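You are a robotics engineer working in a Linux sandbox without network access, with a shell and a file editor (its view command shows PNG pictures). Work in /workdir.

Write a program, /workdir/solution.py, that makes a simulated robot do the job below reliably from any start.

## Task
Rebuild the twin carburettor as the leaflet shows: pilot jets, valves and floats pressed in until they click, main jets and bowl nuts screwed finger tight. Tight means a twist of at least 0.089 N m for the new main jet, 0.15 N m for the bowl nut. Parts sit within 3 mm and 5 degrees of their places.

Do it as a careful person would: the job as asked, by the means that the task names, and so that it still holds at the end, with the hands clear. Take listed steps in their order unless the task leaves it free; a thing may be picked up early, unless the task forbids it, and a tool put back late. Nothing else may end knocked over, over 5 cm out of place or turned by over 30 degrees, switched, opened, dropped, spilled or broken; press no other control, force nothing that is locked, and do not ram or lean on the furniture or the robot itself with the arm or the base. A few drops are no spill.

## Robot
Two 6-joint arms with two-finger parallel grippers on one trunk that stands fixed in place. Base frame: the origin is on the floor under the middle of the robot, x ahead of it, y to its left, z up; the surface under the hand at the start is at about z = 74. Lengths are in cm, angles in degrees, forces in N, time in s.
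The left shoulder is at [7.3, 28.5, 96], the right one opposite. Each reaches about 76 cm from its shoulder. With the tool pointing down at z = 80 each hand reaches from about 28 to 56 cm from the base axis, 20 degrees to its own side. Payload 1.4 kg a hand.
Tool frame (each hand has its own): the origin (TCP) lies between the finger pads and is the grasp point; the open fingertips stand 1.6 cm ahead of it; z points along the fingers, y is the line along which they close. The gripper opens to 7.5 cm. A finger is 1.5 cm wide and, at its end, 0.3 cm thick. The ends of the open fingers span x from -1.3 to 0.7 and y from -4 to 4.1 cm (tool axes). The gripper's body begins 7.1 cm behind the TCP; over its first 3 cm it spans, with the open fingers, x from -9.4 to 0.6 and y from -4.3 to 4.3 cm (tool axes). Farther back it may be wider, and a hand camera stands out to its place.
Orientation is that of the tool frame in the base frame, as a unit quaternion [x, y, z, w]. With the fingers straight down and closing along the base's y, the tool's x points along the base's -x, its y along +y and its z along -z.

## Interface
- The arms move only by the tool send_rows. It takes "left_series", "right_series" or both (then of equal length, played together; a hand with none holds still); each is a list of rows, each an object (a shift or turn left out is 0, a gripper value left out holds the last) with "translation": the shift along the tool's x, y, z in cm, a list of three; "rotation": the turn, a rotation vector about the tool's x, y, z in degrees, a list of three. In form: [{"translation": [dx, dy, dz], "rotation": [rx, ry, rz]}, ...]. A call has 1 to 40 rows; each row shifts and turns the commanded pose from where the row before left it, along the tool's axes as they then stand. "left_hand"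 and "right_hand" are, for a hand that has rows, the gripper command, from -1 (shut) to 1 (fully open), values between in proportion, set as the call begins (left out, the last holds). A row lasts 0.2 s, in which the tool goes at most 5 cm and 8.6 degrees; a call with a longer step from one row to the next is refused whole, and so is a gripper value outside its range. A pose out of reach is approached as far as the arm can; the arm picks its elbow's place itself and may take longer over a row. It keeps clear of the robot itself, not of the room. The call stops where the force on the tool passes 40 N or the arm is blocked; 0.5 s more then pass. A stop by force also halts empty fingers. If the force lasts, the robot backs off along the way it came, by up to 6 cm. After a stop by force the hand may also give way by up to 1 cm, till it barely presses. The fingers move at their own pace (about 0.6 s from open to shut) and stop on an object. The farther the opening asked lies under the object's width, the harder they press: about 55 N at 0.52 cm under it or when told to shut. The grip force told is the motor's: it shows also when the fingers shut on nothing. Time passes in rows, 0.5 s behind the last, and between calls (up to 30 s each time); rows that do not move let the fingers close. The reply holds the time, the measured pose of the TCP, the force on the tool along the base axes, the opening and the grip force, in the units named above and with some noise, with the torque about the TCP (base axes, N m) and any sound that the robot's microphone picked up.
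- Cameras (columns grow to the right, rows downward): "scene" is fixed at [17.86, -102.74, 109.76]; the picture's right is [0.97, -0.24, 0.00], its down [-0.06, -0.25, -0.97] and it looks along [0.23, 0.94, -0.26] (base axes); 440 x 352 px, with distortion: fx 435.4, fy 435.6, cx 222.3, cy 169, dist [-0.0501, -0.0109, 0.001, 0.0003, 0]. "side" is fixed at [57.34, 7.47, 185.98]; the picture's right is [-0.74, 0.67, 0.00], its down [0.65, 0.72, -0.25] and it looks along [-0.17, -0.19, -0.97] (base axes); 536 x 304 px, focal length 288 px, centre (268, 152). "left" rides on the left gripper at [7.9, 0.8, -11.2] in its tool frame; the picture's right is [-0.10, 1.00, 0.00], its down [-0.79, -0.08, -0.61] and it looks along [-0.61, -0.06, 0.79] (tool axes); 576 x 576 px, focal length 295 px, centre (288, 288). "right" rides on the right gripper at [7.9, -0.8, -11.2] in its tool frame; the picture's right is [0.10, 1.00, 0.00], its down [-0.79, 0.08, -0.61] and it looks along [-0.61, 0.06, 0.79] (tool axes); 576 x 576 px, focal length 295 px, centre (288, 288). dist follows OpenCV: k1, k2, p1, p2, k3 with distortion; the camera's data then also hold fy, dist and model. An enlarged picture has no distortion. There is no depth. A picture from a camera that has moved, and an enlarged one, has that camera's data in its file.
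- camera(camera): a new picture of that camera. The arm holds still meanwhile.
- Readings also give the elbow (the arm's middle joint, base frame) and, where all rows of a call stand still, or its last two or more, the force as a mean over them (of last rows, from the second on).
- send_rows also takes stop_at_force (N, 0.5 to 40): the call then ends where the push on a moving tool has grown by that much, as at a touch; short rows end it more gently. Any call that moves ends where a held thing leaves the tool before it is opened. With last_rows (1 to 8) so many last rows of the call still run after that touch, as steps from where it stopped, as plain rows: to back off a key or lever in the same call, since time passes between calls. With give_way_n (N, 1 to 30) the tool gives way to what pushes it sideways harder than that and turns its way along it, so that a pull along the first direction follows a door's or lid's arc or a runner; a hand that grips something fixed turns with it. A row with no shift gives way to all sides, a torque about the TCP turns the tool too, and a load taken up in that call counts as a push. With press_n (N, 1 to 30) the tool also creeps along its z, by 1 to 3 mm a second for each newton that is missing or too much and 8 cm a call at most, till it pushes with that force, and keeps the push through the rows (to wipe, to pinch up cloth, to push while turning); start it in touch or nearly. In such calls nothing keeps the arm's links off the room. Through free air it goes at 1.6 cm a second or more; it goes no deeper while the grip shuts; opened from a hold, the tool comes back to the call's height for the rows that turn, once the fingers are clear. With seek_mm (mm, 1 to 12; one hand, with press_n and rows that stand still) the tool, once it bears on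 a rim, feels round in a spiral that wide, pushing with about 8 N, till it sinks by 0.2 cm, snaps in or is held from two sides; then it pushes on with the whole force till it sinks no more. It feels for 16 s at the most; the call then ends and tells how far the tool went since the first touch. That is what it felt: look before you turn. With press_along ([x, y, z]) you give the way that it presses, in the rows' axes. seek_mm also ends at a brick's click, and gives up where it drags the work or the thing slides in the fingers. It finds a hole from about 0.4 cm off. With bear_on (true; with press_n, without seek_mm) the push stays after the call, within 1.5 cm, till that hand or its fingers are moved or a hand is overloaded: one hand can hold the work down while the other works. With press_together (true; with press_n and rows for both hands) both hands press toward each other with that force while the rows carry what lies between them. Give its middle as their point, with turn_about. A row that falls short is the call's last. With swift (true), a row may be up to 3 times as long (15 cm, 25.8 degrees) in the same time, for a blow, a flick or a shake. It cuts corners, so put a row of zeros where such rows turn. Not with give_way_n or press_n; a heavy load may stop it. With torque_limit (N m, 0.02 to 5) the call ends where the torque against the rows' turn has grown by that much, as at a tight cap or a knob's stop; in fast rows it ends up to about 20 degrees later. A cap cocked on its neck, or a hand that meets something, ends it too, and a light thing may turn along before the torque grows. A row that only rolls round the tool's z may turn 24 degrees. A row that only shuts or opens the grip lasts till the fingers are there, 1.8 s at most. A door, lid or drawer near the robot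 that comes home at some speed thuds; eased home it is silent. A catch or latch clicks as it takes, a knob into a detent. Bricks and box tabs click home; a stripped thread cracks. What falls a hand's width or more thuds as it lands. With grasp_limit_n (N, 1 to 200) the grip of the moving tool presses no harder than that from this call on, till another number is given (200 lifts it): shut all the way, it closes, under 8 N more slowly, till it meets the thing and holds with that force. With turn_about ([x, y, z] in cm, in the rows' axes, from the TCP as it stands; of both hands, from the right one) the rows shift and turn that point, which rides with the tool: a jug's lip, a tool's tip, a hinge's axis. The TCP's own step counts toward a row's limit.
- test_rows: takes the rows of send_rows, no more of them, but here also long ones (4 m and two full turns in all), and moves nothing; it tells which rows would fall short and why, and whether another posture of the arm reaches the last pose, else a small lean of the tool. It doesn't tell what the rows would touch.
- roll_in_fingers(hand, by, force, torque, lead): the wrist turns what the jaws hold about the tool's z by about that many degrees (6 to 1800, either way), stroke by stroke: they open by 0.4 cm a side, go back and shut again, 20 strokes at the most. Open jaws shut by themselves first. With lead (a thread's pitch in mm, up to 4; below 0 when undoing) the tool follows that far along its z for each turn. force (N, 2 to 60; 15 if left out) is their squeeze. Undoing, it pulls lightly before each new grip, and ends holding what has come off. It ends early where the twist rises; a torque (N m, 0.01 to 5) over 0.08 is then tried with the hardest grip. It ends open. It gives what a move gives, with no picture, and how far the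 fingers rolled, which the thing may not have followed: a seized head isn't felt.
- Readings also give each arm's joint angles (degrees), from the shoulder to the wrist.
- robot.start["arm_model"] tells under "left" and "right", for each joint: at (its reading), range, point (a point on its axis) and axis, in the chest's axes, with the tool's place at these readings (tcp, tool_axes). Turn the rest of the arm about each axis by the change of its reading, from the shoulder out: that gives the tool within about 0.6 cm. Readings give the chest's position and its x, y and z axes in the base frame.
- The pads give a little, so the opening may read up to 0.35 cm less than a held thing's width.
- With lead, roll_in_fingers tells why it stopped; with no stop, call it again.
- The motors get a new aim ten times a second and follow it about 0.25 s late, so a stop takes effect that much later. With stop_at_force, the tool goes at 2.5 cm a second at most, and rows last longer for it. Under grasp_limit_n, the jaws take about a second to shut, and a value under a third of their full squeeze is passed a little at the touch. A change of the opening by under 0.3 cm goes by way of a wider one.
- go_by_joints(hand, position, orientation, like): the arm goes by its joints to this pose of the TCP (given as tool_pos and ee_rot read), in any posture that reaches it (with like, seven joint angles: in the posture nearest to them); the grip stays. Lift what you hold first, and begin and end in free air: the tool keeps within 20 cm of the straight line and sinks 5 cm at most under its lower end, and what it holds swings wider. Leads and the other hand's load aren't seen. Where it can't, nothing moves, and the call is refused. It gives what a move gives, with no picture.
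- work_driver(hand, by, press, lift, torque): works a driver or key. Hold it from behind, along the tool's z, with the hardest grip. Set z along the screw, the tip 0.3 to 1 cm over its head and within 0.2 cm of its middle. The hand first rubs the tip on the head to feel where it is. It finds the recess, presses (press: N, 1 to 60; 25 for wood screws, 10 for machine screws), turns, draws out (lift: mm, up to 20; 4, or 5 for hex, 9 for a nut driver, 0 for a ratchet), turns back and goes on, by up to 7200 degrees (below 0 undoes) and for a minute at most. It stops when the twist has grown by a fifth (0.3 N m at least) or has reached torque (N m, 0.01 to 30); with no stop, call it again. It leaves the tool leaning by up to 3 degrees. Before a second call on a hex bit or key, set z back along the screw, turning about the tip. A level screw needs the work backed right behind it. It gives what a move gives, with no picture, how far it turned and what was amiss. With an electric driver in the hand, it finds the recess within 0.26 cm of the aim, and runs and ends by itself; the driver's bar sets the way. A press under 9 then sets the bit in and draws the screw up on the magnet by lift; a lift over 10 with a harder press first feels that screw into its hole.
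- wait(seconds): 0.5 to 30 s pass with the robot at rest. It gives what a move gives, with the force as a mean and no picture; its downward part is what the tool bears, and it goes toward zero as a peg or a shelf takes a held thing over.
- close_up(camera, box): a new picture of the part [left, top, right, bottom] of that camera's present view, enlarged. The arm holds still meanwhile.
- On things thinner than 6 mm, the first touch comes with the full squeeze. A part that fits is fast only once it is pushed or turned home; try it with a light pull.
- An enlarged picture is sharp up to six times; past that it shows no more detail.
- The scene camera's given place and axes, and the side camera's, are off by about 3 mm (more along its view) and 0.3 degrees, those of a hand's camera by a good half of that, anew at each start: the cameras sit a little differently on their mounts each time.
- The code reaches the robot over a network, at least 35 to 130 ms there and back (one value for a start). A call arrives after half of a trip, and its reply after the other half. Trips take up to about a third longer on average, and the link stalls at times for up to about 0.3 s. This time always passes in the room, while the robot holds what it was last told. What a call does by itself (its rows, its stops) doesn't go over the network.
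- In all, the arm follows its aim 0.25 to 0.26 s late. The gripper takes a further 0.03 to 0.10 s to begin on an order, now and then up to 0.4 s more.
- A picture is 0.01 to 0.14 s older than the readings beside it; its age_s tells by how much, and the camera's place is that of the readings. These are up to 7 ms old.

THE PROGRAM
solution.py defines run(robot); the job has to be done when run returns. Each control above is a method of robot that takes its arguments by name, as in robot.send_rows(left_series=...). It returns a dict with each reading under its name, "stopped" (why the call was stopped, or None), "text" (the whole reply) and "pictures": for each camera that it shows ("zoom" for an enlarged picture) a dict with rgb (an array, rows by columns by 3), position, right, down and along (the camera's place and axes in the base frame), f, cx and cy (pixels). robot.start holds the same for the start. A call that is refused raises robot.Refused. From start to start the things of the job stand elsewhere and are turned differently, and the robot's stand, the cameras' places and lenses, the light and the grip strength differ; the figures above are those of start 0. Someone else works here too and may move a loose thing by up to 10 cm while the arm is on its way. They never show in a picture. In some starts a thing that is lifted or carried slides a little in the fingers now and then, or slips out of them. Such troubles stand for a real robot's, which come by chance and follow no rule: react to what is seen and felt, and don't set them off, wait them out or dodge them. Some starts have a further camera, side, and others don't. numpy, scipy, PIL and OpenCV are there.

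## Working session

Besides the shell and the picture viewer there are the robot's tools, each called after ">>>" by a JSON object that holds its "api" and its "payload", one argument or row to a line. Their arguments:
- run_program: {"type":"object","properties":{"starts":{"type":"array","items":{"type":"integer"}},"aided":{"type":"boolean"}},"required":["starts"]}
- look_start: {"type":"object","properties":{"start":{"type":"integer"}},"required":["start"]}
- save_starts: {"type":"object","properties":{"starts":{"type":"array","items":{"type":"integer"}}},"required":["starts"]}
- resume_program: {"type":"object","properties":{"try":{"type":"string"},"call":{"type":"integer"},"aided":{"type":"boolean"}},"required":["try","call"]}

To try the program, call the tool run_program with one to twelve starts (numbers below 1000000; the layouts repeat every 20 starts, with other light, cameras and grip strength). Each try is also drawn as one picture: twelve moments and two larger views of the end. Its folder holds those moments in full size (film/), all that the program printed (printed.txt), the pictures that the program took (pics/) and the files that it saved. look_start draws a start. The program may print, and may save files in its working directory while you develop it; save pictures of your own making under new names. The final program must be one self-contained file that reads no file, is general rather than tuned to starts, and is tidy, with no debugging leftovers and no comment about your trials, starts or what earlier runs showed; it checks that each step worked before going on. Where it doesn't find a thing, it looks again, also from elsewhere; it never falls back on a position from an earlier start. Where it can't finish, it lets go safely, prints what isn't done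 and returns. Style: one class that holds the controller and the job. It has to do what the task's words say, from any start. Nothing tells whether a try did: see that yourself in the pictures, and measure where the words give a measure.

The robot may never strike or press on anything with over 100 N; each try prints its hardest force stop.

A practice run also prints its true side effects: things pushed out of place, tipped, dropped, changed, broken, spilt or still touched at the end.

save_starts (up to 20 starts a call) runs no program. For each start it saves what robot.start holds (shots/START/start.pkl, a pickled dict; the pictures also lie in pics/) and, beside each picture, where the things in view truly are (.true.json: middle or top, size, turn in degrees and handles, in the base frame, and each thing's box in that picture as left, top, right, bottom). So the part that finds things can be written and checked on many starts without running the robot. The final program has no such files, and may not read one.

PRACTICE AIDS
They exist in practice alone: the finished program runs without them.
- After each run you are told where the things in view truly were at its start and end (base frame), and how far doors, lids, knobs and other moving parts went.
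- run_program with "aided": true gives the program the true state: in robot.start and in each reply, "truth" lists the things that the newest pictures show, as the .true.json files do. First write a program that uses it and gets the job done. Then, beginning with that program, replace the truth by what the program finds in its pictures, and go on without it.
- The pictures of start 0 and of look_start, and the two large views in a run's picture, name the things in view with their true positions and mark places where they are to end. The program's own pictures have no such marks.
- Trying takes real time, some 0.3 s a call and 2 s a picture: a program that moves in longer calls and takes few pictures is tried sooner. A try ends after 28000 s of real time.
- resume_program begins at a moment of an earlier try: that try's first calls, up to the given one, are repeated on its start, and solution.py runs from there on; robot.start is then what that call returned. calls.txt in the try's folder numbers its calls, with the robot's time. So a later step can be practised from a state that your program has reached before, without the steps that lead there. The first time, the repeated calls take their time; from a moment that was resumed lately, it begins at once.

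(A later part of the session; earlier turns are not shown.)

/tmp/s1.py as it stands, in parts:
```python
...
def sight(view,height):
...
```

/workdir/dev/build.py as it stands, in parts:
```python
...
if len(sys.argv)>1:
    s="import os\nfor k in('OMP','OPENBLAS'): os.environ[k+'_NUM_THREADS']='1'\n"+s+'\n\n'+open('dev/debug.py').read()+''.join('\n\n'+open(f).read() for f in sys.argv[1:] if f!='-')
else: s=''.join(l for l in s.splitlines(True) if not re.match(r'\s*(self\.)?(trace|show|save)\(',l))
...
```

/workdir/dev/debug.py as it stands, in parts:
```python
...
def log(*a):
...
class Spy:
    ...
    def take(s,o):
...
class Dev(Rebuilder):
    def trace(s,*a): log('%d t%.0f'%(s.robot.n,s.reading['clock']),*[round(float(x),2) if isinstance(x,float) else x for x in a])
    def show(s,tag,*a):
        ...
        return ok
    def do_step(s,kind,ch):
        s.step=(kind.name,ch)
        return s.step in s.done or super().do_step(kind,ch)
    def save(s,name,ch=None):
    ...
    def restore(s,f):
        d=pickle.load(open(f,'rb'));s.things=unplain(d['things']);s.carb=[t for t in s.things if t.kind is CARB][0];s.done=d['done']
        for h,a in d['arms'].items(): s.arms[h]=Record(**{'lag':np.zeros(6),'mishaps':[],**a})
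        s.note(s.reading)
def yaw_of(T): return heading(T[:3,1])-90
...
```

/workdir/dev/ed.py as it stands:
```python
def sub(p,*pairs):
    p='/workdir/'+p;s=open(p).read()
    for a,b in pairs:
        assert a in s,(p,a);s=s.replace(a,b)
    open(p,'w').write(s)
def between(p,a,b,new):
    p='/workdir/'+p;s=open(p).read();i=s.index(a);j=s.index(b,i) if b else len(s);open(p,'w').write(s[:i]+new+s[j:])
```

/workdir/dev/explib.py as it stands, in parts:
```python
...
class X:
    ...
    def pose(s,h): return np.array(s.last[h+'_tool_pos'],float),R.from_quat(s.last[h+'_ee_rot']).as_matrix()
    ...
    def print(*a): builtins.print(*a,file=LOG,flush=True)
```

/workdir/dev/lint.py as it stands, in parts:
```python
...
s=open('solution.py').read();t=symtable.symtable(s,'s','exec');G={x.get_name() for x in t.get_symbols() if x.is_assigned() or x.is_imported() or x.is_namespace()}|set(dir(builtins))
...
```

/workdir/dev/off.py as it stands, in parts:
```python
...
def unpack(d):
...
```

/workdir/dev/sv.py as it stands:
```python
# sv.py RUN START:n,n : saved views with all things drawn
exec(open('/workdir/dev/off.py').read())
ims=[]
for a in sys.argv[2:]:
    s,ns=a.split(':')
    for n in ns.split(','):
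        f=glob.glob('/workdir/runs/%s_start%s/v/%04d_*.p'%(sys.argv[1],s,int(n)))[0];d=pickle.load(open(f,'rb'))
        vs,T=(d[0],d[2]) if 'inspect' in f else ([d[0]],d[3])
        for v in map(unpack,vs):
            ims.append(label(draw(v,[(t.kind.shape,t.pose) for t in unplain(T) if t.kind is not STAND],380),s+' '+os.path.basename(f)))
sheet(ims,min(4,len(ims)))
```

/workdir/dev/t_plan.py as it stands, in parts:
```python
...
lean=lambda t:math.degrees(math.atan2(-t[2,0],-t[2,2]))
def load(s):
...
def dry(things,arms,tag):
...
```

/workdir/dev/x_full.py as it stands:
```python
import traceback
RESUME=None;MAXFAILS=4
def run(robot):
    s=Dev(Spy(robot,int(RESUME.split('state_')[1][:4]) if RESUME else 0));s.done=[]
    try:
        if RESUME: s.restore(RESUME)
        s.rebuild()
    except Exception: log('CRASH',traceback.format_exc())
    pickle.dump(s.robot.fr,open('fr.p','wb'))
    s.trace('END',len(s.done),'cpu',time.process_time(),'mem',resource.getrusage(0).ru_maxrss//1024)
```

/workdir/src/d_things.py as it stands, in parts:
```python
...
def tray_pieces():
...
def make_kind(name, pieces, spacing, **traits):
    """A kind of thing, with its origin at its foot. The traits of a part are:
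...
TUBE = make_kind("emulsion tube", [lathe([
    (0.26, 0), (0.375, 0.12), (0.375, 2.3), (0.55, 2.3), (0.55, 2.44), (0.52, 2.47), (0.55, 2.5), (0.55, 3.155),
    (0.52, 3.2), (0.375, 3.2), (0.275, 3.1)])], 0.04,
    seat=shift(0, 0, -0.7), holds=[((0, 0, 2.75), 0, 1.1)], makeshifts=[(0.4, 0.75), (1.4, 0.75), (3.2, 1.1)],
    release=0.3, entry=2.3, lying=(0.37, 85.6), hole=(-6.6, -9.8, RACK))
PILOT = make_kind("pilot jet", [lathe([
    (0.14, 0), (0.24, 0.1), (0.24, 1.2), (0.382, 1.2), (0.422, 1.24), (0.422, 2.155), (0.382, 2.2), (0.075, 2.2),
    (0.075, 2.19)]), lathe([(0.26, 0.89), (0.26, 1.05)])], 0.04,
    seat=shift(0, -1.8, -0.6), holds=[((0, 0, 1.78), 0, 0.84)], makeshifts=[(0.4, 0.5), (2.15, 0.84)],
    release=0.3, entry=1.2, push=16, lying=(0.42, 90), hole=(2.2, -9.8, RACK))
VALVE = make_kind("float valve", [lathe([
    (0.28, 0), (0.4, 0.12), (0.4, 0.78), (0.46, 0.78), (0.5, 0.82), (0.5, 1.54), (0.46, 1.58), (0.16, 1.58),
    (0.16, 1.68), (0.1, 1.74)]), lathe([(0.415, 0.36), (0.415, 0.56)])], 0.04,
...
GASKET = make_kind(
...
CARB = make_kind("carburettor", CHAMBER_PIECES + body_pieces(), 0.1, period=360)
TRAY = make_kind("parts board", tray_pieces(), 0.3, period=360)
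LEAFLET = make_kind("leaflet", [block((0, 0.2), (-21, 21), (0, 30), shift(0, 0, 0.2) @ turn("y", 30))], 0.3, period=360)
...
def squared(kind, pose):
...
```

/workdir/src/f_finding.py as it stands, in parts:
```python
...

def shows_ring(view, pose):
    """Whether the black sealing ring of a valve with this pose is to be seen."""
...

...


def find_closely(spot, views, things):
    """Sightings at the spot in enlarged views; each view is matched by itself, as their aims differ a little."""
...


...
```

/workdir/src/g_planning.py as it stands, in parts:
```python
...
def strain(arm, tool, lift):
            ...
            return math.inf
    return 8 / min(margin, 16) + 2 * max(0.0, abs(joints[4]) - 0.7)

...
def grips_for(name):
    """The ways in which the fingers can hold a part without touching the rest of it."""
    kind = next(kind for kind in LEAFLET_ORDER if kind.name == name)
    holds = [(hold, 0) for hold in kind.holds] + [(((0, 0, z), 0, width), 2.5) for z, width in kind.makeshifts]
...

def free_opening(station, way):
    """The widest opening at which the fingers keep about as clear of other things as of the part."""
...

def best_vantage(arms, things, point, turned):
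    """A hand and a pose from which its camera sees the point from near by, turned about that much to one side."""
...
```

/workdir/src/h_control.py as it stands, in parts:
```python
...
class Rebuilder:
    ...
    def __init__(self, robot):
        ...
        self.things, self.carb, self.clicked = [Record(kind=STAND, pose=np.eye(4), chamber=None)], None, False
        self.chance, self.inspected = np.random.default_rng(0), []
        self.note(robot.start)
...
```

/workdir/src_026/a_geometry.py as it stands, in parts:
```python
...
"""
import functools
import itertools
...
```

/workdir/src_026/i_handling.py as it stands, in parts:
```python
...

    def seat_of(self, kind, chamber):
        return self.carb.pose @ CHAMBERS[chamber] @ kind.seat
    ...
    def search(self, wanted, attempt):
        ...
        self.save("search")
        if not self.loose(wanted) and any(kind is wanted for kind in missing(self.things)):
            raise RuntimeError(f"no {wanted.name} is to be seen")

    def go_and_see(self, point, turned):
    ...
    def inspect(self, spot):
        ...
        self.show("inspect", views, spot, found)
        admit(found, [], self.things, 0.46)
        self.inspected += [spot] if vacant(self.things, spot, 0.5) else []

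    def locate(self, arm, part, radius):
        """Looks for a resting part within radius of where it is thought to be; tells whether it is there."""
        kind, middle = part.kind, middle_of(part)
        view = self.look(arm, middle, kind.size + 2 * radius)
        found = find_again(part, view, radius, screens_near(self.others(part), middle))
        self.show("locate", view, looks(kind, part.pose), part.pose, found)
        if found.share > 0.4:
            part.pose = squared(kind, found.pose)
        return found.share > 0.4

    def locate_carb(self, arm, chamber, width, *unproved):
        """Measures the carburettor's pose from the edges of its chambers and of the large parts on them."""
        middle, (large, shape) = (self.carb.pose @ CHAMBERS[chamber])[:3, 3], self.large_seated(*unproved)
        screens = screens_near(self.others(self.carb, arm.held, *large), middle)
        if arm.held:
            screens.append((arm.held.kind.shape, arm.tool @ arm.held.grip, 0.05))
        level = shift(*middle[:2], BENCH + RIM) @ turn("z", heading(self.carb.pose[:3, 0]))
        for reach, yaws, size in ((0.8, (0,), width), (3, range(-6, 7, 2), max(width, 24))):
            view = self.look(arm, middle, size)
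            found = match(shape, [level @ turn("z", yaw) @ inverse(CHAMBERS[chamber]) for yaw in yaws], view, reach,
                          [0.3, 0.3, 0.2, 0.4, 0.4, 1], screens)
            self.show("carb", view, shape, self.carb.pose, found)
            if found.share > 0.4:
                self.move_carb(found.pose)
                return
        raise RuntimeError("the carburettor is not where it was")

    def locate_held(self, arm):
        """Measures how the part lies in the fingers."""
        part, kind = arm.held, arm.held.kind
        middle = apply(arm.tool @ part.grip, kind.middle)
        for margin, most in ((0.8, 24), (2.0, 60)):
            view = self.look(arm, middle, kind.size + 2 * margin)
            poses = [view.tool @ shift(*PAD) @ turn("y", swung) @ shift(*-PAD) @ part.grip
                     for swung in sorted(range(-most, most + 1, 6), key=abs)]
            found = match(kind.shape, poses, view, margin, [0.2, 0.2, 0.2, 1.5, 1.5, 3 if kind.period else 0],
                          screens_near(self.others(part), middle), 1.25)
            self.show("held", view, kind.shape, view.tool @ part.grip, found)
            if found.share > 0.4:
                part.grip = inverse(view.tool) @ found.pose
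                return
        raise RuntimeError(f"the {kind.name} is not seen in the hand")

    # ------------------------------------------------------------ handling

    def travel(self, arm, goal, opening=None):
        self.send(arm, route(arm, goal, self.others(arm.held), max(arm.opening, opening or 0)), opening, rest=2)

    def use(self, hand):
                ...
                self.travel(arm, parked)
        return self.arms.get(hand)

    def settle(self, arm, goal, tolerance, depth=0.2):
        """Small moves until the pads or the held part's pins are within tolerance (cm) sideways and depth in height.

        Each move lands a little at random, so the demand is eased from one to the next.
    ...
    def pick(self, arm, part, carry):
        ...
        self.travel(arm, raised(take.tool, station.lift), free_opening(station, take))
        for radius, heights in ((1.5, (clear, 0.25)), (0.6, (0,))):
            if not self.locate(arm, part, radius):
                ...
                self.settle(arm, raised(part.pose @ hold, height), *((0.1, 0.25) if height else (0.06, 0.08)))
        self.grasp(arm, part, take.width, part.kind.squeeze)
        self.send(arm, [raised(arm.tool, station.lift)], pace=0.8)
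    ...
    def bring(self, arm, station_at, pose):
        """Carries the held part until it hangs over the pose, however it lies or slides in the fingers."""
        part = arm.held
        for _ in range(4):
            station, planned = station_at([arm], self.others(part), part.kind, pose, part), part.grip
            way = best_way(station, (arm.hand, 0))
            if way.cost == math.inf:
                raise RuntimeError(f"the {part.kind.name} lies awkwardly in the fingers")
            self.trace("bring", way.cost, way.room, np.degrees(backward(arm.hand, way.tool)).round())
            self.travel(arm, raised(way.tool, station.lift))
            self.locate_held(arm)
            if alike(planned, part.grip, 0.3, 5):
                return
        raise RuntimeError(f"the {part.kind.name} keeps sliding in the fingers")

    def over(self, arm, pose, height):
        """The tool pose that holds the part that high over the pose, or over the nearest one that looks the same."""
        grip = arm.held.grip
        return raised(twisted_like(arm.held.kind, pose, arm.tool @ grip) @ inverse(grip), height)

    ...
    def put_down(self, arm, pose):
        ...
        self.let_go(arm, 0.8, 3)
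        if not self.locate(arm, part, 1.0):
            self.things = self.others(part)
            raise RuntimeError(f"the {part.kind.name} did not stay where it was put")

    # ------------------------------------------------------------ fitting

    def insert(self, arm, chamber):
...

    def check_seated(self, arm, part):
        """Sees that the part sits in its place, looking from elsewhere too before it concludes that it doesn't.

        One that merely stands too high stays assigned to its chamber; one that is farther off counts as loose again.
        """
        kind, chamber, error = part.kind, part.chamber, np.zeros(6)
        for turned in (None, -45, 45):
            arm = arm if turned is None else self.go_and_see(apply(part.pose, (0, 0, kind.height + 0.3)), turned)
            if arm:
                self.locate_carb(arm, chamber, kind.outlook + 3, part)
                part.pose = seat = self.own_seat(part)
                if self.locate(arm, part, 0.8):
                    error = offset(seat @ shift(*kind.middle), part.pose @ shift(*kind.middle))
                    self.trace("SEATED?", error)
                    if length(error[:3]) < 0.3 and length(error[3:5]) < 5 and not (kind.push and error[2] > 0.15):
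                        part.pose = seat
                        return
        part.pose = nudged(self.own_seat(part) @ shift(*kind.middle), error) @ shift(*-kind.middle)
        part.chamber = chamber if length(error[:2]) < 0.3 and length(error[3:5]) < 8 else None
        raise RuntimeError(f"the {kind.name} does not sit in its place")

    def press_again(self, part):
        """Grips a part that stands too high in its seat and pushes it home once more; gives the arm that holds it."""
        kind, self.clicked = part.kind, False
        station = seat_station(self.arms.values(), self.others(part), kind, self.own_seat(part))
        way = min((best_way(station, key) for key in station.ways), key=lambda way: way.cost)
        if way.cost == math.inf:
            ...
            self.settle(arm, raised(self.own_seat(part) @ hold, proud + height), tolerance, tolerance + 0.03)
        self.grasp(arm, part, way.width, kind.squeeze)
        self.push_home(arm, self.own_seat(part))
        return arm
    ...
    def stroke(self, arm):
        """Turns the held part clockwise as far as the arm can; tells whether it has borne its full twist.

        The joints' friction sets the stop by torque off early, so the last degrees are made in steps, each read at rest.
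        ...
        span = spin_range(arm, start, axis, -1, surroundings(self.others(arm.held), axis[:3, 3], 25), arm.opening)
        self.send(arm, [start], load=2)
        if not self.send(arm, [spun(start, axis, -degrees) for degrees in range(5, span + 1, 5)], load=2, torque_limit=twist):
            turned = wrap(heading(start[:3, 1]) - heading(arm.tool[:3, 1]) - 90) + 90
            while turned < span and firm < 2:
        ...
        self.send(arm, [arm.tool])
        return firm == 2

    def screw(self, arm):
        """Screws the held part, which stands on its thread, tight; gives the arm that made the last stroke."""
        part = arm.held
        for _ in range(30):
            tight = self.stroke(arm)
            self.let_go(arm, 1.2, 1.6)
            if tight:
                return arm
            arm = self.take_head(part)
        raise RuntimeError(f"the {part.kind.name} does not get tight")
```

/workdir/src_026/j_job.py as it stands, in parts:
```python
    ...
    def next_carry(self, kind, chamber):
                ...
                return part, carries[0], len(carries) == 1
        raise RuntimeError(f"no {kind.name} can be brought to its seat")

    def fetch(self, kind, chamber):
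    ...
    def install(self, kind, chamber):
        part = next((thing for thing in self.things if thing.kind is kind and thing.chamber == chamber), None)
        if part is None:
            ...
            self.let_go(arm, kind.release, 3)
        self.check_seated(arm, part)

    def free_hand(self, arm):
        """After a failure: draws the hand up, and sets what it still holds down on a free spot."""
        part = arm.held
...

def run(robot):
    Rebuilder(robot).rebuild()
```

```bash
cd /workdir && python - <<'E'
exec(open('dev/ed.py').read())
H='src/i_handling.py'
sub(H,('admit(found, [], self.things, 0.46)','admit(found, [], self.things, 0.52)'),
('''    def seat_of(self''','''    def fitted(self, kind, chamber):
        return next((thing for thing in self.things if thing.kind is kind and thing.chamber == chamber), None)

    def lose(self, part, how):
        self.things = self.others(part)
        raise RuntimeError(f"the {part.kind.name} {how}")

    def seat_of(self'''))
between(H,'    def locate(self','    def locate_carb','''    def locate(self, arm, part, radius):
        """Looks for a resting part within radius of where it is thought to be.

        Tells whether it is there, or None where that place is out of sight.
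        """
        kind, middle = part.kind, middle_of(part)
        view, screens = self.look(arm, middle, kind.size + 2 * radius), screens_near(self.others(part), middle)
        if not in_sight(kind, part.pose, view, screens):
            self.trace("out of sight")
            return None
        found = find_again(part, view, radius, screens)
        self.show("locate", view, looks(kind, part.pose), part.pose, found)
        if found.share > 0.4:
            part.pose = squared(kind, found.pose)
        return bool(found.share > 0.4)

    def locate_boards(self, arm, point):
        """Measures the pose of a board that is close to the point."""
        for board in self.loose(TRAY):
            if clearance(TRAY.shape, board.pose, [point], 4) < 4 and (view := self.look(arm, point, 18)):
                found = fit(TRAY.shape, board.pose, [view], [0.3, 0.3, 0.1, 0.1, 0.1, 1], np.geomspace(0.6, 0.1, 6),
                            screens_near(self.others(board), point))
                self.show("board", view, TRAY.shape, board.pose, found)
                if found.share > 0.3:
                    board.pose = found.pose

''')
between(H,'    def locate_held','    # ------------------------------------------------------------ handling','''    def locate_held(self, arm):
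        """Measures how the part lies in the fingers, unless other things hide it."""
        part, kind = arm.held, arm.held.kind
        middle = apply(arm.tool @ part.grip, kind.middle)
        screens = screens_near(self.others(part), middle)
        for margin, most in ((0.8, 24), (2.0, 60)) if arm.opening > part.width / 2 else ():
            view = self.look(arm, middle, kind.size + 2 * margin)
            if not in_sight(kind, view.tool @ part.grip, view, screens):
                return
            poses = [view.tool @ shift(*PAD) @ turn("y", swung) @ shift(*-PAD) @ part.grip
                     for swung in sorted(range(-most, most + 1, 6), key=abs)]
            found = match(kind.shape, poses, view, margin, [0.2, 0.2, 0.2, 1.5, 1.5, 3 if kind.period else 0],
                          screens, 1.25)
            self.show("held", view, kind.shape, view.tool @ part.grip, found)
            if found.share > 0.4:
                part.grip = inverse(view.tool) @ found.pose
                return
        raise RuntimeError(f"the {kind.name} is not seen in the hand")

''')
between(H,'        for radius, heights in ((1.5, (clear','        self.grasp(arm, part, take.width','''        if not self.locate(arm, part, 1.5):
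            self.lose(part, "is not where it was")
        if take.room < 0.5 and part.pose[2, 3] < BENCH + 2:
            self.locate_boards(arm, middle_of(part))
            station.scene = surroundings(self.others(part), middle_of(part), 28)
        if not alike(planned, part.pose, 0.7, 10) or room_at(station, take, part.pose @ hold) < min(0, take.room - 0.15):
            return False
        for height in (clear, 0.25):
            self.settle(arm, raised(part.pose @ hold, height), 0.1, 0.25)
        if self.locate(arm, part, 0.6) is False:
            raise RuntimeError(f"the {part.kind.name} is not seen between the fingers")
        self.settle(arm, part.pose @ hold, 0.06, 0.08)
''')
between(H,'        part = arm.held\n        for _ in range(4):','    def over(self','''        part = arm.held
        for looked in range(5):
            station = station_at([arm], self.others(part), part.kind, pose, part)
            way = best_way(station, (arm.hand, 0))
            if way.cost == math.inf and looked:
                raise RuntimeError(f"the {part.kind.name} lies awkwardly in the fingers")
            if way.cost < math.inf:
                self.trace("bring", way.cost, way.room, np.degrees(backward(arm.hand, way.tool)).round())
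                start, goal = arm.tool, raised(way.tool, station.lift)
                if not alike(start, goal, 0.6, 4):
                    self.travel(arm, goal)
                if looked and alike(start, goal, 1.2, 12):
                    return
            self.locate_held(arm)
        raise RuntimeError(f"the {part.kind.name} keeps sliding in the fingers")

''')
sub(H,('''        if not self.locate(arm, part, 1.0):
            self.things = self.others(part)
            raise RuntimeError(f"the {part.kind.name} did not stay where it was put")
''','''        if self.locate(arm, part, 1.2) is False:
            self.lose(part, "did not stay where it was put")
'''))
between(H,'    def check_seated','    def press_again','''    def check_seated(self, arm, part):
        """Sees that the part sits in its place, looking from elsewhere too before it concludes that it doesn't.

        One that merely stands too high stays assigned to its chamber; one that is farther off counts as loose again.
        """
        kind, chamber, error, part.done = part.kind, part.chamber, None, False
        for turned in (None, -45, 45, -75, 75):
            arm = arm if turned is None else self.go_and_see(apply(part.pose, (0, 0, kind.height + 0.05)), turned)
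            if arm:
                self.locate_carb(arm, chamber, kind.outlook + 3, part)
                part.pose = seat = self.own_seat(part)
                if self.locate(arm, part, 0.8):
                    error = offset(seat @ shift(*kind.middle), part.pose @ shift(*kind.middle))
                    self.trace("SEATED?", error)
                    if length(error[:3]) < 0.3 and length(error[3:5]) < 5 and not (kind.push and error[2] > 0.15):
                        part.pose, part.done = seat, True
                        return
        if error is None:
            self.lose(part, "is not seen in its place")
        part.pose = nudged(self.own_seat(part) @ shift(*kind.middle), error) @ shift(*-kind.middle)
        part.chamber = chamber if length(error[:2]) < 0.3 and length(error[3:5]) < 8 else None
        raise RuntimeError(f"the {kind.name} does not sit in its place")

''')
sub(H,('''tells whether it has borne its full twist.
''','''tells by how much, and if it bore its full twist.
'''),
('''        self.send(arm, [start], load=2)
''','''        self.send(arm, [start], load=2)
        turned = span
'''),
('return firm == 2','return turned, firm == 2'),
('''        """Screws the held part, which stands on its thread, tight; gives the arm that made the last stroke."""
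        part = arm.held
        for _ in range(30):
            tight = self.stroke(arm)
            self.let_go(arm, 1.2, 1.6)
            if tight:
''','''        """Screws the held part, which stands on its thread, tight; gives the arm that made the last stroke.

        The threads take over two turns, so a part that is tight sooner has to prove so again in a fresh grip.
        """
        part, total, tight = arm.held, 0, False
        for _ in range(30):
            was_tight, (turned, tight) = tight, self.stroke(arm)
            total += turned
            self.let_go(arm, 1.2, 1.6)
            if tight and (was_tight or total > 900):
'''))
J='src/j_job.py'
sub(J,('part = next((thing for thing in self.things if thing.kind is kind and thing.chamber == chamber), None)','part = self.fitted(kind, chamber)'),
('''        self.check_seated(arm, part)
''','''        self.check_seated(arm, part)
        if kind is VALVE:
            self.check_seated(self.arm_at_work(), self.fitted(TUBE, chamber))
'''),
('''        part = arm.held
        self.send(arm, [arm.tool], rest=8)
''','''        part = arm.held
        arm.mishaps.append(arm.tool)
        self.send(arm, [arm.tool], rest=8)
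'''))
between(J,'    def do_step','def run(robot)','''    def do_step(self, kind, chamber, attempt):
        """Installs a part; it looks over the bench first where none is known, and now and then after a setback."""
        self.trace("=====", kind.name, chamber, attempt)
        count = sum(thing.kind is kind for thing in self.things)
        if (count < 2 or attempt % 3 == 2) if attempt else not (self.loose(kind) or self.fitted(kind, chamber)):
            self.search(kind, attempt)
        if self.loose(kind) or self.fitted(kind, chamber):
            self.install(kind, chamber)
        else:
            self.look_in_seat(kind, chamber)
        self.save(kind, chamber)

    def look_in_seat(self, kind, chamber):
        """A part that is nowhere on the bench may be in its seat after all."""
        part = Record(kind=kind, pose=self.seat_of(kind, chamber), chamber=chamber, done=False)
        self.things.append(part)
        self.check_seated(None, part)
        part.done = not kind.twist

    def steps_left(self):
        return [step for step in itertools.product(LEAFLET_ORDER, (0, 1)) if not getattr(self.fitted(*step), "done", False)]

    def rebuild(self):
        attempts = collections.Counter()
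        while left := self.steps_left():
            kind, chamber = left[0]
            attempt = attempts[kind.name, chamber]
            attempts[kind.name, chamber] += 1
            if attempt == 10 or not (self.attempt(self.do_step, kind, chamber, attempt) or self.free_hands()):
                break
        if not any(arm.held for arm in self.arms.values()):
            self.attempt(self.use, None)
        print("Not done: " + ", ".join(f"{HANDS[chamber]} {kind.name}" for kind, chamber in left) if left
              else "The carburettor is rebuilt.")


''')
sub(H,('''        if not self.loose(wanted) and any(kind is wanted for kind in missing(self.things)):
            raise RuntimeError(f"no {wanted.name} is to be seen")
''',''),
('''        return self.arms.get(hand)
''','''        return self.arms.get(hand)

    def arm_at_work(self):
        return min(self.arms.values(), key=lambda arm: length((arm.tool - self.carb.pose)[:3, 3]))
'''))
sub('src/a_geometry.py',('import functools','import collections\nimport functools'))
sub('dev/debug.py',('''    def do_step(s,kind,ch):
        s.step=(kind.name,ch)
        return s.step in s.done or super().do_step(kind,ch)''','''    def do_step(s,kind,ch,n):
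        s.step=(kind.name,ch)
        return super().do_step(kind,ch,n)'''),
("s.done=d['done']\n","s.done=d['done']\n        for t in s.things: t.done=getattr(t,'done',(t.kind.name,t.chamber) in s.done)\n"))
E
python dev/build.py dev/x_full.py; python dev/lint.py
```

```text
2049 lines
unused START
unused __getattr__
unused from_truth
unused yaw_of
```

```bash
cd /workdir && python - <<'E'
exec(open('dev/ed.py').read())
H='src/i_handling.py';J='src/j_job.py';G='src/g_planning.py';F='src/f_finding.py'
between(F,'def shows_ring','def find_closely','''def colours(view, points):
    return cv2.remap(view.rgb, project(view, points)[None].astype(np.float32), None, cv2.INTER_LINEAR)[0].astype(float)


def shows_ring(view, pose):
    """Whether the black sealing ring of a valve with this pose is to be seen."""
    def brightness(radius, z):
        points = apply(pose, circle(radius, z))
        return colours(view, points[np.argsort(length(points - view.pose[:3, 3]))[:11]]).mean(1)

    ring = min((brightness(0.415, z) for z in (0.38, 0.46, 0.54)), key=np.sum)
    return np.mean(ring < 0.65 * np.minimum(brightness(0.4, 0.2), brightness(0.5, 1.2))) > 0.6


def shows_green(view, pose):
    """Whether the colour of a gasket with this pose is to be seen; its edges are those of the bare rim."""
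    red, green, _ = colours(view, apply(pose, rounded(2.95, 3.85, 0.72, 0.2))).T
    return np.mean(green > 1.2 * red) > 0.25


''')
sub(H,('''        if found.share > 0.4:
            part.pose = squared(kind, found.pose)
        return bool(found.share > 0.4)
''','''        if found.share < 0.4 or kind is GASKET and not shows_green(view, found.pose):
            return False
        part.pose = squared(kind, found.pose)
        return True
'''),
('self.go_and_see(apply(part.pose, (0, 0, kind.height + 0.05)), turned)','self.go_and_see(top, turned)'),
('''        for turned in (None, -45, 45, -75, 75):
''','''        top = apply(self.own_seat(part), (0, 0, kind.height + 0.05 if kind.lying else 4.5))
        for turned in (None, -45, 45, -75, 75):
'''),
('                if self.locate(arm, part, 0.8):\n','                if self.locate(arm, part, 0.8) and part.pose[2, 3] > seat[2, 3] - 0.35:\n'),
('''        self.grasp(arm, part, way.width, kind.squeeze)
        self.push_home''','''        if not self.attempt(self.grasp, arm, part, way.width, kind.squeeze):
            self.lose(part, "is not felt in its seat")
        self.push_home'''),
('''    # ------------------------------------------------------------ fitting
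''','''    def make_room(self, part):
        """Takes the board beside a part that no grip gets at by its rack, and slides it a little away."""
        board, move = best_slide(self.things, part)
        station = rest_station(self.arms.values(), self.others(board), TRAY, board.pose)
        way = cheapest_way(station)
        if way.cost == math.inf or self.slides == 2 or floor_at([board], middle_of(part)) > BENCH:
            self.lose(part, "cannot be brought to its seat")
        arm, self.slides = self.use(way.arm.hand), self.slides + 1
        self.travel(arm, raised(way.tool, station.lift), free_opening(station, way))
        self.settle(arm, way.tool, 0.15)
        self.send(arm, [], 0, rest=1, grasp_limit_n=25)
        self.attempt(lambda: self.send(arm, [shift(*move) @ arm.tool], pace=0.25))
        self.send(arm, [], way.width + 0.8, rest=1)
        self.send(arm, [raised(arm.tool, station.lift)], pace=0.8)
        board.pose = shift(*move) @ board.pose
        self.search(part.kind, 0)

    # ------------------------------------------------------------ fitting
'''),
('way = min((best_way(station, key) for key in station.ways), key=lambda way: way.cost)','way = cheapest_way(station)'))
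sub(G,('for kind in LEAFLET_ORDER if kind.name == name','for kind in (*LEAFLET_ORDER, TRAY) if kind.name == name'),
('''def free_opening(''','''def cheapest_way(station):
    return min((best_way(station, key) for key in station.ways), key=lambda way: way.cost)


def free_opening('''),
('''def best_vantage(''','''def best_slide(things, part):
    """The board nearest to a part, and the move of 2 cm that takes it farthest from the part and bumps nothing."""
    def worth(move):
        pose = shift(*move) @ board.pose
        return clearance(TRAY.shape, pose, [middle_of(part) + 1.5 * UP], 6) + 5 * clearance(TRAY.shape, pose, beside, 0.2)

    board = min((thing for thing in things if thing.kind is TRAY), key=lambda one: length((one.pose - part.pose)[:3, 3]),
                default=None)
    if board is None:
        raise RuntimeError(f"the {part.kind.name} cannot be brought to its seat")
    beside = np.vstack([apply(thing.pose, thing.kind.cloud) for thing in things
                        if floor_at([board], middle_of(thing)) == BENCH])
    return board, max(circle(2, 0, 8) @ board.pose[:3, :3].T * [1, 1, 0], key=worth)


def best_vantage('''))
sub('src/d_things.py',('''TRAY = make_kind("parts board", tray_pieces(), 0.3, period=360)''','''TRAY = make_kind("parts board", tray_pieces(), 0.3, period=360,
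                 holds=[((x, -9.8, 2.6), yaw, 2.8) for x in (-4.4, 0, 2.2, 4.4) for yaw in (0, 180)])'''))
sub('src/h_control.py',('self.chance, self.inspected = np.random.default_rng(0), []','self.chance, self.inspected, self.slides = np.random.default_rng(0), [], 0'))
sub(J,('''        raise RuntimeError(f"no {kind.name} can be brought to its seat")
''','''        self.make_room(parts[0])
        raise RuntimeError(f"a board was in the way of the {kind.name}")
'''))
E
cat > /tmp/t.py <<'E'
__name__='x';exec(open('/workdir/dev/t_plan.py').read())
things,arms=load(4);p=[t for t in things if t.kind is PILOT and t.pose[0,3]<20][0]
b,m=best_slide(things,p);print(m)
st=rest_station(arms,[t for t in things if t is not b],TRAY,b.pose);w=cheapest_way(st);print(w.cost,w.room,w.arm.hand,lean(w.tool),apply(inverse(b.pose)@w.tool,PAD),np.degrees(backward(w.arm.hand,w.tool)))
for t in things:
    if t is not b and floor_at([b],middle_of(t))>74: t.pose=shift(*m)@t.pose
b.pose=shift(*m)@b.pose
dry(things,arms,4)
for f in sorted(glob.glob('/workdir/runs/02[36]_*/v/*locate.p')):
    v,b,a,T,step=pickle.load(open(f,'rb'))
    if step[0]=='gasket':
        c=colours(unpack(v),apply(a,rounded(2.95,3.85,.72,.2)));print('%.2f'%np.mean(c[:,1]>1.2*c[:,0]),end=' ')
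E
python /tmp/t.py
```

```text
[ 2.   -0.01  0.  ]
1.054170105006568 1.2664337158203125 right 10.043622521369107 [ 2.2 -9.8  2.6] [ 71.76  59.12 -28.75  50.06   3.04 -17.81]
4: T4,11 P11,5 V8,8 M6,6 F6,6 G8,8 B4,5 N3,3 44s
1.00 1.00 0.82 1.00 1.00 0.79 1.00 1.00 0.93 1.00 1.00 0.82 1.00 1.00 0.82 1.00 1.00 1.00 1.00 1.00 1.00 1.00 1.00 1.00 1.00 1.00 1.00 1.00 1.00 1.00 1.00 1.00 1.00 1.00 1.00 1.00 1.00 1.00 1.00 1.00 1.00 1.00 1.00 1.00 1.00 1.00 0.71 1.00 1.00 1.00 
```

```bash
cd /workdir && python - <<'E'
exec(open('dev/ed.py').read())
sub('src/g_planning.py',('2 * max(0.0, abs(joints[4]) - 0.7)','2 * max(0.0, abs(joints[4]) - 0.7) + 2 * max(0.0, abs(joints[0]) - 1.0)'))
sub('dev/x_full.py',('MAXFAILS=4','MAXFAILS=6'))
E
cat > dev/sum <<'E'
#!/bin/bash
for d in /workdir/runs/$1_start*; do echo "== ${d##*start}"; grep -E "SETBACK|CRASH|END|leant|pop|crack|thud|Error" $d/log.txt | sed 's/; the commanded pose is now the measured one//;s/  */ /g' | cut -c1-${2:-150} | head -${3:-14}; done
E
chmod +x dev/sum; python dev/build.py dev/x_full.py; python dev/lint.py; rm -rf runs/02[0-5]_*/pics; df -h . | tail -1
```

```text
2099 lines
unused START
unused __getattr__
unused from_truth
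unused yaw_of
/dev/vda        252G  4.5G   77G   6% /
```

>>> {"api": "run_program", "payload": {
  "starts": [24,26,30,31,32,36,37],
  "aided": true
}}

```text
start 24: the program ran to its end; ended at 1756 s after 1031 calls; force stops 0; side effects: none; picture: runs/027_start24/film.png
truly, at the start (base frame, cm): twin carburettor middle [30.8, -6.3, 80.2], turned -23.0 degrees; emulsion tube middle [30.3, 6.2, 75.6], turned 155.0 degrees; bowl gasket middle [37.1, 13.7, 75.9], turned -89.0 degrees; carburettor bowl middle [36.9, 23.7, 76.5], turned -89.0 degrees; emulsion tube middle [18.2, -40.1, 75.6], turned -47.0 degrees; bowl gasket middle [37.8, -36.0, 75.9], turned -90.0 degrees; carburettor bowl middle [41.0, -24.3, 76.5], turned -21.0 degrees; new main jet middle [21.4, 20.7, 77.5], turned -89.0 degrees; new pilot jet middle [18.9, 12.6, 75.1], turned 95.0 degrees; float valve middle [35.0, 30.2, 74.9], turned 38.0 degrees; carburettor float middle [26.3, 21.2, 76.0], turned -176.0 degrees; bowl nut middle [26.6, 9.4, 76.7], turned 83.0 degrees; new main jet middle [22.2, -28.8, 77.5], turned -90.0 degrees; new pilot jet middle [25.0, -37.8, 75.9], turned -47.0 degrees; float valve middle [21.2, -45.8, 74.9], turned 48.0 degrees; carburettor float middle [35.3, -44.0, 75.5], turned 171.0 degrees
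truly, at the end (base frame, cm): twin carburettor middle [30.8, -6.3, 80.2], turned -24.0 degrees; emulsion tube middle [25.8, -4.1, 85.7], turned 169.0 degrees; bowl gasket middle [25.8, -4.1, 84.9], turned 157.0 degrees; carburettor bowl middle [38.4, 23.9, 76.5], turned -89.0 degrees; emulsion tube middle [35.8, -8.5, 85.7], turned -71.0 degrees; bowl gasket middle [38.1, -25.7, 77.2], turned -44.0 degrees; carburettor bowl middle [41.0, -24.3, 76.5], turned -21.0 degrees; new main jet middle [25.7, -4.1, 87.4], turned -24.0 degrees; new pilot jet middle [35.1, -10.2, 85.3], turned -37.0 degrees; float valve middle [26.4, -2.6, 84.8], turned -21.0 degrees; carburettor float middle [25.9, -3.9, 85.3], turned -23.0 degrees; bowl nut middle [28.1, 9.5, 76.7], turned 83.0 degrees; new main jet middle [35.8, -8.5, 87.4], turned -28.0 degrees; new pilot jet middle [25.0, -5.8, 85.3], turned 35.0 degrees; float valve middle [36.5, -7.0, 84.8], turned -117.0 degrees; carburettor float middle [35.9, -8.3, 85.2], turned -24.0 degrees
Setback: stopped in row 27 (right hand): the arm was blocked (arm near the robot's body); the commanded pose is now the measured one
Setback: a board was in the way of the pilot jet
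Setback: stopped in row 11 (right hand): the held thing left the tool; the commanded pose is now the measured one
Setback: the gasket is not seen in its place
Setback: the gasket is not seen in its place
Setback: the gasket is not seen in its place

start 26: the program ran to its end; ended at 1421 s after 654 calls; force stops 0; side effects: cb valve0 on the floor; picture: runs/027_start26/film.png
truly, at the start (base frame, cm): twin carburettor middle [55.6, -11.5, 80.2], turned -92.0 degrees; emulsion tube middle [39.5, 2.1, 74.5], turned 155.0 degrees; bowl gasket middle [52.8, 9.0, 75.9], turned -90.0 degrees; carburettor bowl middle [52.6, 30.8, 75.7], turned -131.0 degrees; emulsion tube middle [41.8, -20.9, 75.6], turned -61.0 degrees; bowl gasket middle [52.8, -41.0, 75.9], turned -90.0 degrees; carburettor bowl middle [40.2, -49.4, 76.2], turned -169.0 degrees; new main jet middle [37.2, 16.2, 77.5], turned -90.0 degrees; new pilot jet middle [32.8, -0.2, 75.1], turned 56.0 degrees; float valve middle [48.2, 15.5, 75.7], turned 95.0 degrees; carburettor float middle [35.4, 30.3, 75.2], turned -171.0 degrees; bowl nut middle [41.4, -0.3, 75.9], turned -127.0 degrees; new main jet middle [37.2, -33.8, 77.5], turned -90.0 degrees; new pilot jet middle [31.8, -35.6, 75.1], turned 71.0 degrees; float valve middle [46.7, -49.5, 74.9], turned 135.0 degrees; carburettor float middle [39.6, -12.7, 75.2], turned -164.0 degrees
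truly, at the end (base frame, cm): twin carburettor middle [55.6, -11.5, 80.2], turned -92.0 degrees; emulsion tube middle [55.8, -5.9, 85.7], turned -151.0 degrees; bowl gasket middle [52.8, 9.0, 75.9], turned -90.0 degrees; carburettor bowl middle [52.6, 30.8, 75.7], turned -131.0 degrees; emulsion tube middle [55.4, -17.0, 85.7], turned 1.0 degrees; bowl gasket middle [52.8, -41.0, 75.9], turned -90.0 degrees; carburettor bowl middle [40.2, -49.4, 76.2], turned -169.0 degrees; new main jet middle [37.2, 16.2, 77.5], turned -90.0 degrees; new pilot jet middle [54.0, -5.9, 85.3], turned 46.0 degrees; carburettor float middle [35.4, 30.3, 75.2], turned -171.0 degrees; bowl nut middle [37.5, -7.0, 75.1], turned 155.0 degrees; new main jet middle [37.2, -33.8, 77.5], turned -90.0 degrees; new pilot jet middle [53.6, -16.9, 85.3], turned 91.0 degrees; float valve middle [57.5, -6.0, 84.9], turned 109.0 degrees; carburettor float middle [39.6, -12.7, 75.2], turned -164.0 degrees; bowl nut middle [33.9, -28.3, 75.9], turned -43.0 degrees
Setback: the emulsion tube is not seen between the fingers
Setback: the emulsion tube is not seen between the fingers
Setback: the fingers missed the float valve
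Setback: the float valve is not where it was
Setback: the float valve is not seen in its place
Setback: the float valve is not seen in its place

start 30: the program ran to its end; ended at 1467 s after 975 calls; force stops 0; side effects: none; picture: runs/027_start30/film.png
truly, at the start (base frame, cm): twin carburettor middle [46.2, 0.5, 80.2], turned -89.0 degrees; emulsion tube middle [37.8, 20.9, 76.4], turned -87.0 degrees; bowl gasket middle [47.8, 19.0, 75.9], turned -90.0 degrees; carburettor bowl middle [50.6, 36.4, 76.3], turned 9.0 degrees; emulsion tube middle [50.5, -25.0, 76.4], turned 57.0 degrees; bowl gasket middle [47.8, -31.0, 75.9], turned -90.0 degrees; carburettor bowl middle [47.8, -17.4, 76.5], turned 93.0 degrees; new main jet middle [32.2, 26.2, 77.5], turned -90.0 degrees; new pilot jet middle [28.2, 37.8, 75.1], turned -158.0 degrees; float valve middle [36.8, 26.4, 75.7], turned -31.0 degrees; carburettor float middle [35.8, 39.9, 75.2], turned -123.0 degrees; bowl nut middle [32.5, -1.9, 75.9], turned -152.0 degrees; new main jet middle [32.2, -23.8, 77.5], turned -90.0 degrees; new pilot jet middle [26.2, 4.9, 75.1], turned 155.0 degrees; float valve middle [29.8, -7.7, 74.9], turned 108.0 degrees; carburettor float middle [48.1, -44.0, 75.2], turned -163.0 degrees
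truly, at the end (base frame, cm): twin carburettor middle [46.2, 0.5, 80.2], turned -89.0 degrees; emulsion tube middle [46.1, 6.0, 85.7], turned -85.0 degrees; bowl gasket middle [46.1, 6.0, 84.9], turned -90.0 degrees; carburettor bowl middle [46.2, 6.0, 86.7], turned -89.0 degrees; emulsion tube middle [46.3, -5.0, 85.7], turned 114.0 degrees; bowl gasket middle [46.3, -5.0, 84.9], turned -89.0 degrees; carburettor bowl middle [46.3, -5.0, 86.7], turned 90.0 degrees; new main jet middle [46.1, 6.0, 87.4], turned -37.0 degrees; new pilot jet middle [44.3, 6.0, 85.3], turned -149.0 degrees; float valve middle [47.8, 6.0, 84.9], turned 118.0 degrees; carburettor float middle [46.4, 6.0, 85.2], turned -89.0 degrees; bowl nut middle [46.1, 6.0, 87.7], turned -173.0 degrees; new main jet middle [46.3, -5.0, 87.4], turned -29.0 degrees; new pilot jet middle [44.5, -5.0, 85.3], turned 174.0 degrees; float valve middle [48.0, -5.0, 84.9], turned 47.0 degrees; carburettor float middle [46.5, -5.0, 85.2], turned -89.0 degrees
The carburettor is rebuilt.

start 31: the program ran to its end; ended at 1548 s after 976 calls; force stops 0; side effects: none; picture: runs/027_start31/film.png
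truly, at the start (base frame, cm): twin carburettor middle [43.4, -11.0, 80.2], turned -86.0 degrees; emulsion tube middle [21.3, 26.7, 75.6], turned -16.0 degrees; bowl gasket middle [46.0, 12.9, 75.9], turned -91.0 degrees; carburettor bowl middle [46.2, 22.9, 76.5], turned -91.0 degrees; emulsion tube middle [21.7, -50.3, 75.6], turned 79.0 degrees; bowl gasket middle [43.9, -40.7, 75.9], turned -89.0 degrees; carburettor bowl middle [43.7, -30.7, 76.5], turned -89.0 degrees; new main jet middle [30.6, 20.4, 77.5], turned -91.0 degrees; new pilot jet middle [22.6, -12.7, 75.1], turned -107.0 degrees; float valve middle [26.9, -4.4, 74.9], turned -134.0 degrees; carburettor float middle [42.5, 30.8, 75.5], turned -6.0 degrees; bowl nut middle [26.6, 0.1, 75.9], turned -15.0 degrees; new main jet middle [28.2, -33.8, 77.5], turned -89.0 degrees; new pilot jet middle [23.3, -38.9, 75.1], turned -18.0 degrees; float valve middle [29.3, -50.1, 74.5], turned 1.0 degrees; carburettor float middle [33.5, -35.9, 76.0], turned -95.0 degrees
truly, at the end (base frame, cm): twin carburettor middle [43.4, -11.0, 80.2], turned -86.0 degrees; emulsion tube middle [43.0, -5.5, 85.7], turned -12.0 degrees; bowl gasket middle [43.1, -5.5, 84.9], turned -86.0 degrees; carburettor bowl middle [43.0, -5.5, 86.7], turned -86.0 degrees; bowl gasket middle [43.8, -16.4, 84.9], turned -86.0 degrees; carburettor bowl middle [43.8, -16.5, 86.7], turned -86.0 degrees; new main jet middle [43.0, -5.5, 87.4], turned -34.0 degrees; new pilot jet middle [41.2, -5.6, 85.3], turned -111.0 degrees; float valve middle [44.7, -5.4, 84.9], turned -180.0 degrees; carburettor float middle [43.3, -5.5, 85.2], turned -86.0 degrees; bowl nut middle [43.0, -5.5, 87.7], turned -106.0 degrees; carburettor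 float middle [44.0, -16.4, 85.2], turned -86.0 degrees; bowl nut middle [43.8, -16.5, 87.7], turned 74.0 degrees; fallen leaf middle [32.0, 53.0, 74.2], turned 153.0 degrees; carburettor parts board middle [38.0, -35.8, 75.7], turned -89.0 degrees; carburettor parts board middle [40.3, 18.0, 75.7], turned -91.0 degrees
Setback: the float is not where it was
The carburettor is rebuilt.

start 32: the program ran to its end; ended at 1187 s after 799 calls; force stops 0; side effects: cb gasket0 is still touched; picture: runs/027_start32/film.png
truly, at the start (base frame, cm): twin carburettor middle [41.3, -14.3, 80.2], turned -93.0 degrees; emulsion tube middle [23.0, -11.9, 75.6], turned -53.0 degrees; bowl gasket middle [42.8, 4.0, 75.9], turned -90.0 degrees; carburettor bowl middle [42.6, 23.5, 76.2], turned -178.0 degrees; emulsion tube middle [21.0, -39.2, 75.6], turned 174.0 degrees; bowl gasket middle [42.8, -46.0, 75.9], turned -90.0 degrees; carburettor bowl middle [27.6, -22.9, 75.7], turned 170.0 degrees; new main jet middle [27.2, 11.2, 77.5], turned -90.0 degrees; new pilot jet middle [30.3, 3.0, 75.2], turned -70.0 degrees; float valve middle [28.0, -3.3, 74.9], turned -81.0 degrees; carburettor float middle [27.8, 21.2, 75.5], turned 2.0 degrees; bowl nut middle [35.8, 28.7, 75.9], turned -113.0 degrees; new main jet middle [27.2, -38.8, 77.5], turned -90.0 degrees; new pilot jet middle [39.0, -28.9, 75.1], turned 7.0 degrees; float valve middle [36.7, -40.6, 75.7], turned -173.0 degrees; carburettor float middle [42.2, -35.2, 76.0], turned 121.0 degrees
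truly, at the end (base frame, cm): twin carburettor middle [41.3, -14.3, 80.2], turned -93.0 degrees; emulsion tube middle [41.6, -8.8, 85.7], turned -52.0 degrees; bowl gasket middle [43.7, -8.0, 95.9], turned -93.0 degrees; carburettor bowl middle [42.6, 23.5, 76.2], turned -178.0 degrees; emulsion tube middle [41.0, -19.8, 85.7], turned 157.0 degrees; bowl gasket middle [42.8, -46.0, 75.9], turned -90.0 degrees; carburettor bowl middle [27.6, -22.9, 75.7], turned 170.0 degrees; new main jet middle [41.6, -8.8, 87.4], turned -41.0 degrees; new pilot jet middle [39.8, -8.7, 85.3], turned 148.0 degrees; carburettor float middle [41.8, -8.8, 85.2], turned -93.0 degrees; bowl nut middle [35.8, 28.7, 75.9], turned -113.0 degrees; new main jet middle [41.0, -19.8, 87.4], turned -35.0 degrees; new pilot jet middle [39.2, -19.7, 85.4], turned 7.0 degrees; float valve middle [42.7, -19.9, 84.8], turned -44.0 degrees; carburettor float middle [41.3, -19.8, 85.2], turned -93.0 degrees; bowl nut middle [28.4, -55.0, 75.9], turned -131.0 degrees
Setback: the gasket does not go in
Setback: there is no place for the gasket
Setback: there is no place for the gasket
Setback: there is no place for the gasket
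Not done: left gasket, right gasket, left bowl, right bowl, left bowl nut, right bowl nut

start 36: the program ran to its end; ended at 1391 s after 656 calls; force stops 0; side effects: none; picture: runs/027_start36/film.png
truly, at the start (base frame, cm): twin carburettor middle [39.2, -5.3, 80.2], turned -85.0 degrees; emulsion tube middle [28.3, -6.4, 75.6], turned 169.0 degrees; bowl gasket middle [43.1, 15.6, 75.9], turned -89.0 degrees; carburettor bowl middle [46.1, 30.3, 76.5], turned 132.0 degrees; emulsion tube middle [29.1, 3.5, 75.6], turned 171.0 degrees; bowl gasket middle [41.5, -33.7, 75.9], turned -88.0 degrees; carburettor bowl middle [41.2, -23.7, 76.5], turned -88.0 degrees; new main jet middle [27.3, 22.5, 77.5], turned -89.0 degrees; new pilot jet middle [29.4, -14.0, 75.1], turned -45.0 degrees; float valve middle [32.8, 20.4, 75.7], turned 77.0 degrees; carburettor float middle [26.1, 38.0, 75.2], turned -11.0 degrees; bowl nut middle [24.2, 0.4, 75.9], turned 15.0 degrees; new main jet middle [25.7, -26.9, 77.5], turned -88.0 degrees; new pilot jet middle [44.5, -39.1, 75.1], turned -113.0 degrees; float valve middle [37.4, -39.6, 74.5], turned 60.0 degrees; carburettor float middle [31.5, -24.0, 76.0], turned -88.0 degrees
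truly, at the end (base frame, cm): twin carburettor middle [38.6, -6.7, 80.2], turned -85.0 degrees; emulsion tube middle [39.2, -12.2, 85.7], turned 148.0 degrees; bowl gasket middle [43.1, 15.6, 75.9], turned -89.0 degrees; carburettor bowl middle [46.1, 30.3, 76.5], turned 132.0 degrees; emulsion tube middle [38.0, -1.3, 85.7], turned 145.0 degrees; bowl gasket middle [41.5, -33.7, 75.9], turned -88.0 degrees; carburettor bowl middle [41.2, -23.7, 76.5], turned -88.0 degrees; new main jet middle [27.3, 22.5, 77.5], turned -89.0 degrees; new pilot jet middle [36.3, -1.4, 85.3], turned -25.0 degrees; float valve middle [39.8, -1.1, 84.8], turned 16.0 degrees; carburettor float middle [26.1, 38.0, 75.2], turned -11.0 degrees; bowl nut middle [24.2, 0.4, 75.9], turned 15.0 degrees; new main jet middle [25.7, -26.9, 77.5], turned -88.0 degrees; new pilot jet middle [37.3, -12.4, 85.3], turned -124.0 degrees; carburettor float middle [31.5, -24.0, 76.0], turned -88.0 degrees; bowl nut middle [33.4, -37.6, 76.7], turned -124.0 degrees
Setback: the float valve does not sit in its place
Setback: the fingers missed the float valve
Setback: the fingers missed the float valve
Setback: the float valve is not where it was
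Setback: the float valve does not sit in its place
Setback: the float valve is not where it was

start 37: the program ran to its end; ended at 991 s after 483 calls; force stops 0; side effects: cb valve1 is still touched; picture: runs/027_start37/film.png
truly, at the start (base frame, cm): twin carburettor middle [53.8, 3.6, 80.2], turned -109.0 degrees; emulsion tube middle [49.1, 43.8, 75.6], turned 9.0 degrees; bowl gasket middle [52.8, 24.0, 75.9], turned -90.0 degrees; carburettor bowl middle [40.2, 49.1, 75.7], turned -174.0 degrees; emulsion tube middle [55.7, -13.0, 76.4], turned 168.0 degrees; bowl gasket middle [52.8, -26.0, 75.9], turned -90.0 degrees; carburettor bowl middle [40.1, -40.2, 75.7], turned -145.0 degrees; new main jet middle [37.2, 31.2, 77.5], turned -90.0 degrees; new pilot jet middle [33.9, 33.1, 75.1], turned -146.0 degrees; float valve middle [33.1, 28.5, 74.9], turned -79.0 degrees; carburettor float middle [35.7, 14.4, 75.2], turned -172.0 degrees; bowl nut middle [37.0, 7.4, 75.9], turned -157.0 degrees; new main jet middle [37.2, -18.8, 77.5], turned -90.0 degrees; new pilot jet middle [33.2, 7.6, 75.1], turned -116.0 degrees; float valve middle [32.6, -25.8, 74.5], turned 92.0 degrees; carburettor float middle [34.9, -1.2, 75.2], turned -173.0 degrees
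truly, at the end (base frame, cm): twin carburettor middle [53.8, 3.6, 80.2], turned -109.0 degrees; emulsion tube middle [55.6, 8.8, 85.7], turned -92.0 degrees; bowl gasket middle [52.8, 24.0, 75.9], turned -90.0 degrees; carburettor bowl middle [40.2, 49.1, 75.7], turned -174.0 degrees; emulsion tube middle [52.0, -1.6, 85.7], turned 127.0 degrees; bowl gasket middle [52.8, -26.0, 75.9], turned -90.0 degrees; carburettor bowl middle [40.1, -40.2, 75.7], turned -145.0 degrees; new main jet middle [37.2, 31.2, 77.5], turned -90.0 degrees; new pilot jet middle [53.9, 9.4, 85.3], turned 118.0 degrees; float valve middle [57.2, 8.2, 85.0], turned -92.0 degrees; carburettor float middle [35.7, 14.4, 75.2], turned -172.0 degrees; bowl nut middle [37.0, 7.4, 75.9], turned -157.0 degrees; new main jet middle [37.2, -18.8, 77.5], turned -90.0 degrees; new pilot jet middle [50.3, -1.0, 85.3], turned -128.0 degrees; float valve middle [37.4, -16.5, 80.8], turned 14.0 degrees; carburettor float middle [34.9, -1.2, 75.2], turned -173.0 degrees
Setback: stopped in row 2 (right hand): the arm was blocked (hand on something outside); the commanded pose is now the measured one
Setback: the float valve lies awkwardly in the fingers
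Setback: something holds the hand up
Setback: the float valve is not seen in the hand
Setback: the float valve lies awkwardly in the fingers
Setback: the float valve lies awkwardly in the fingers
```

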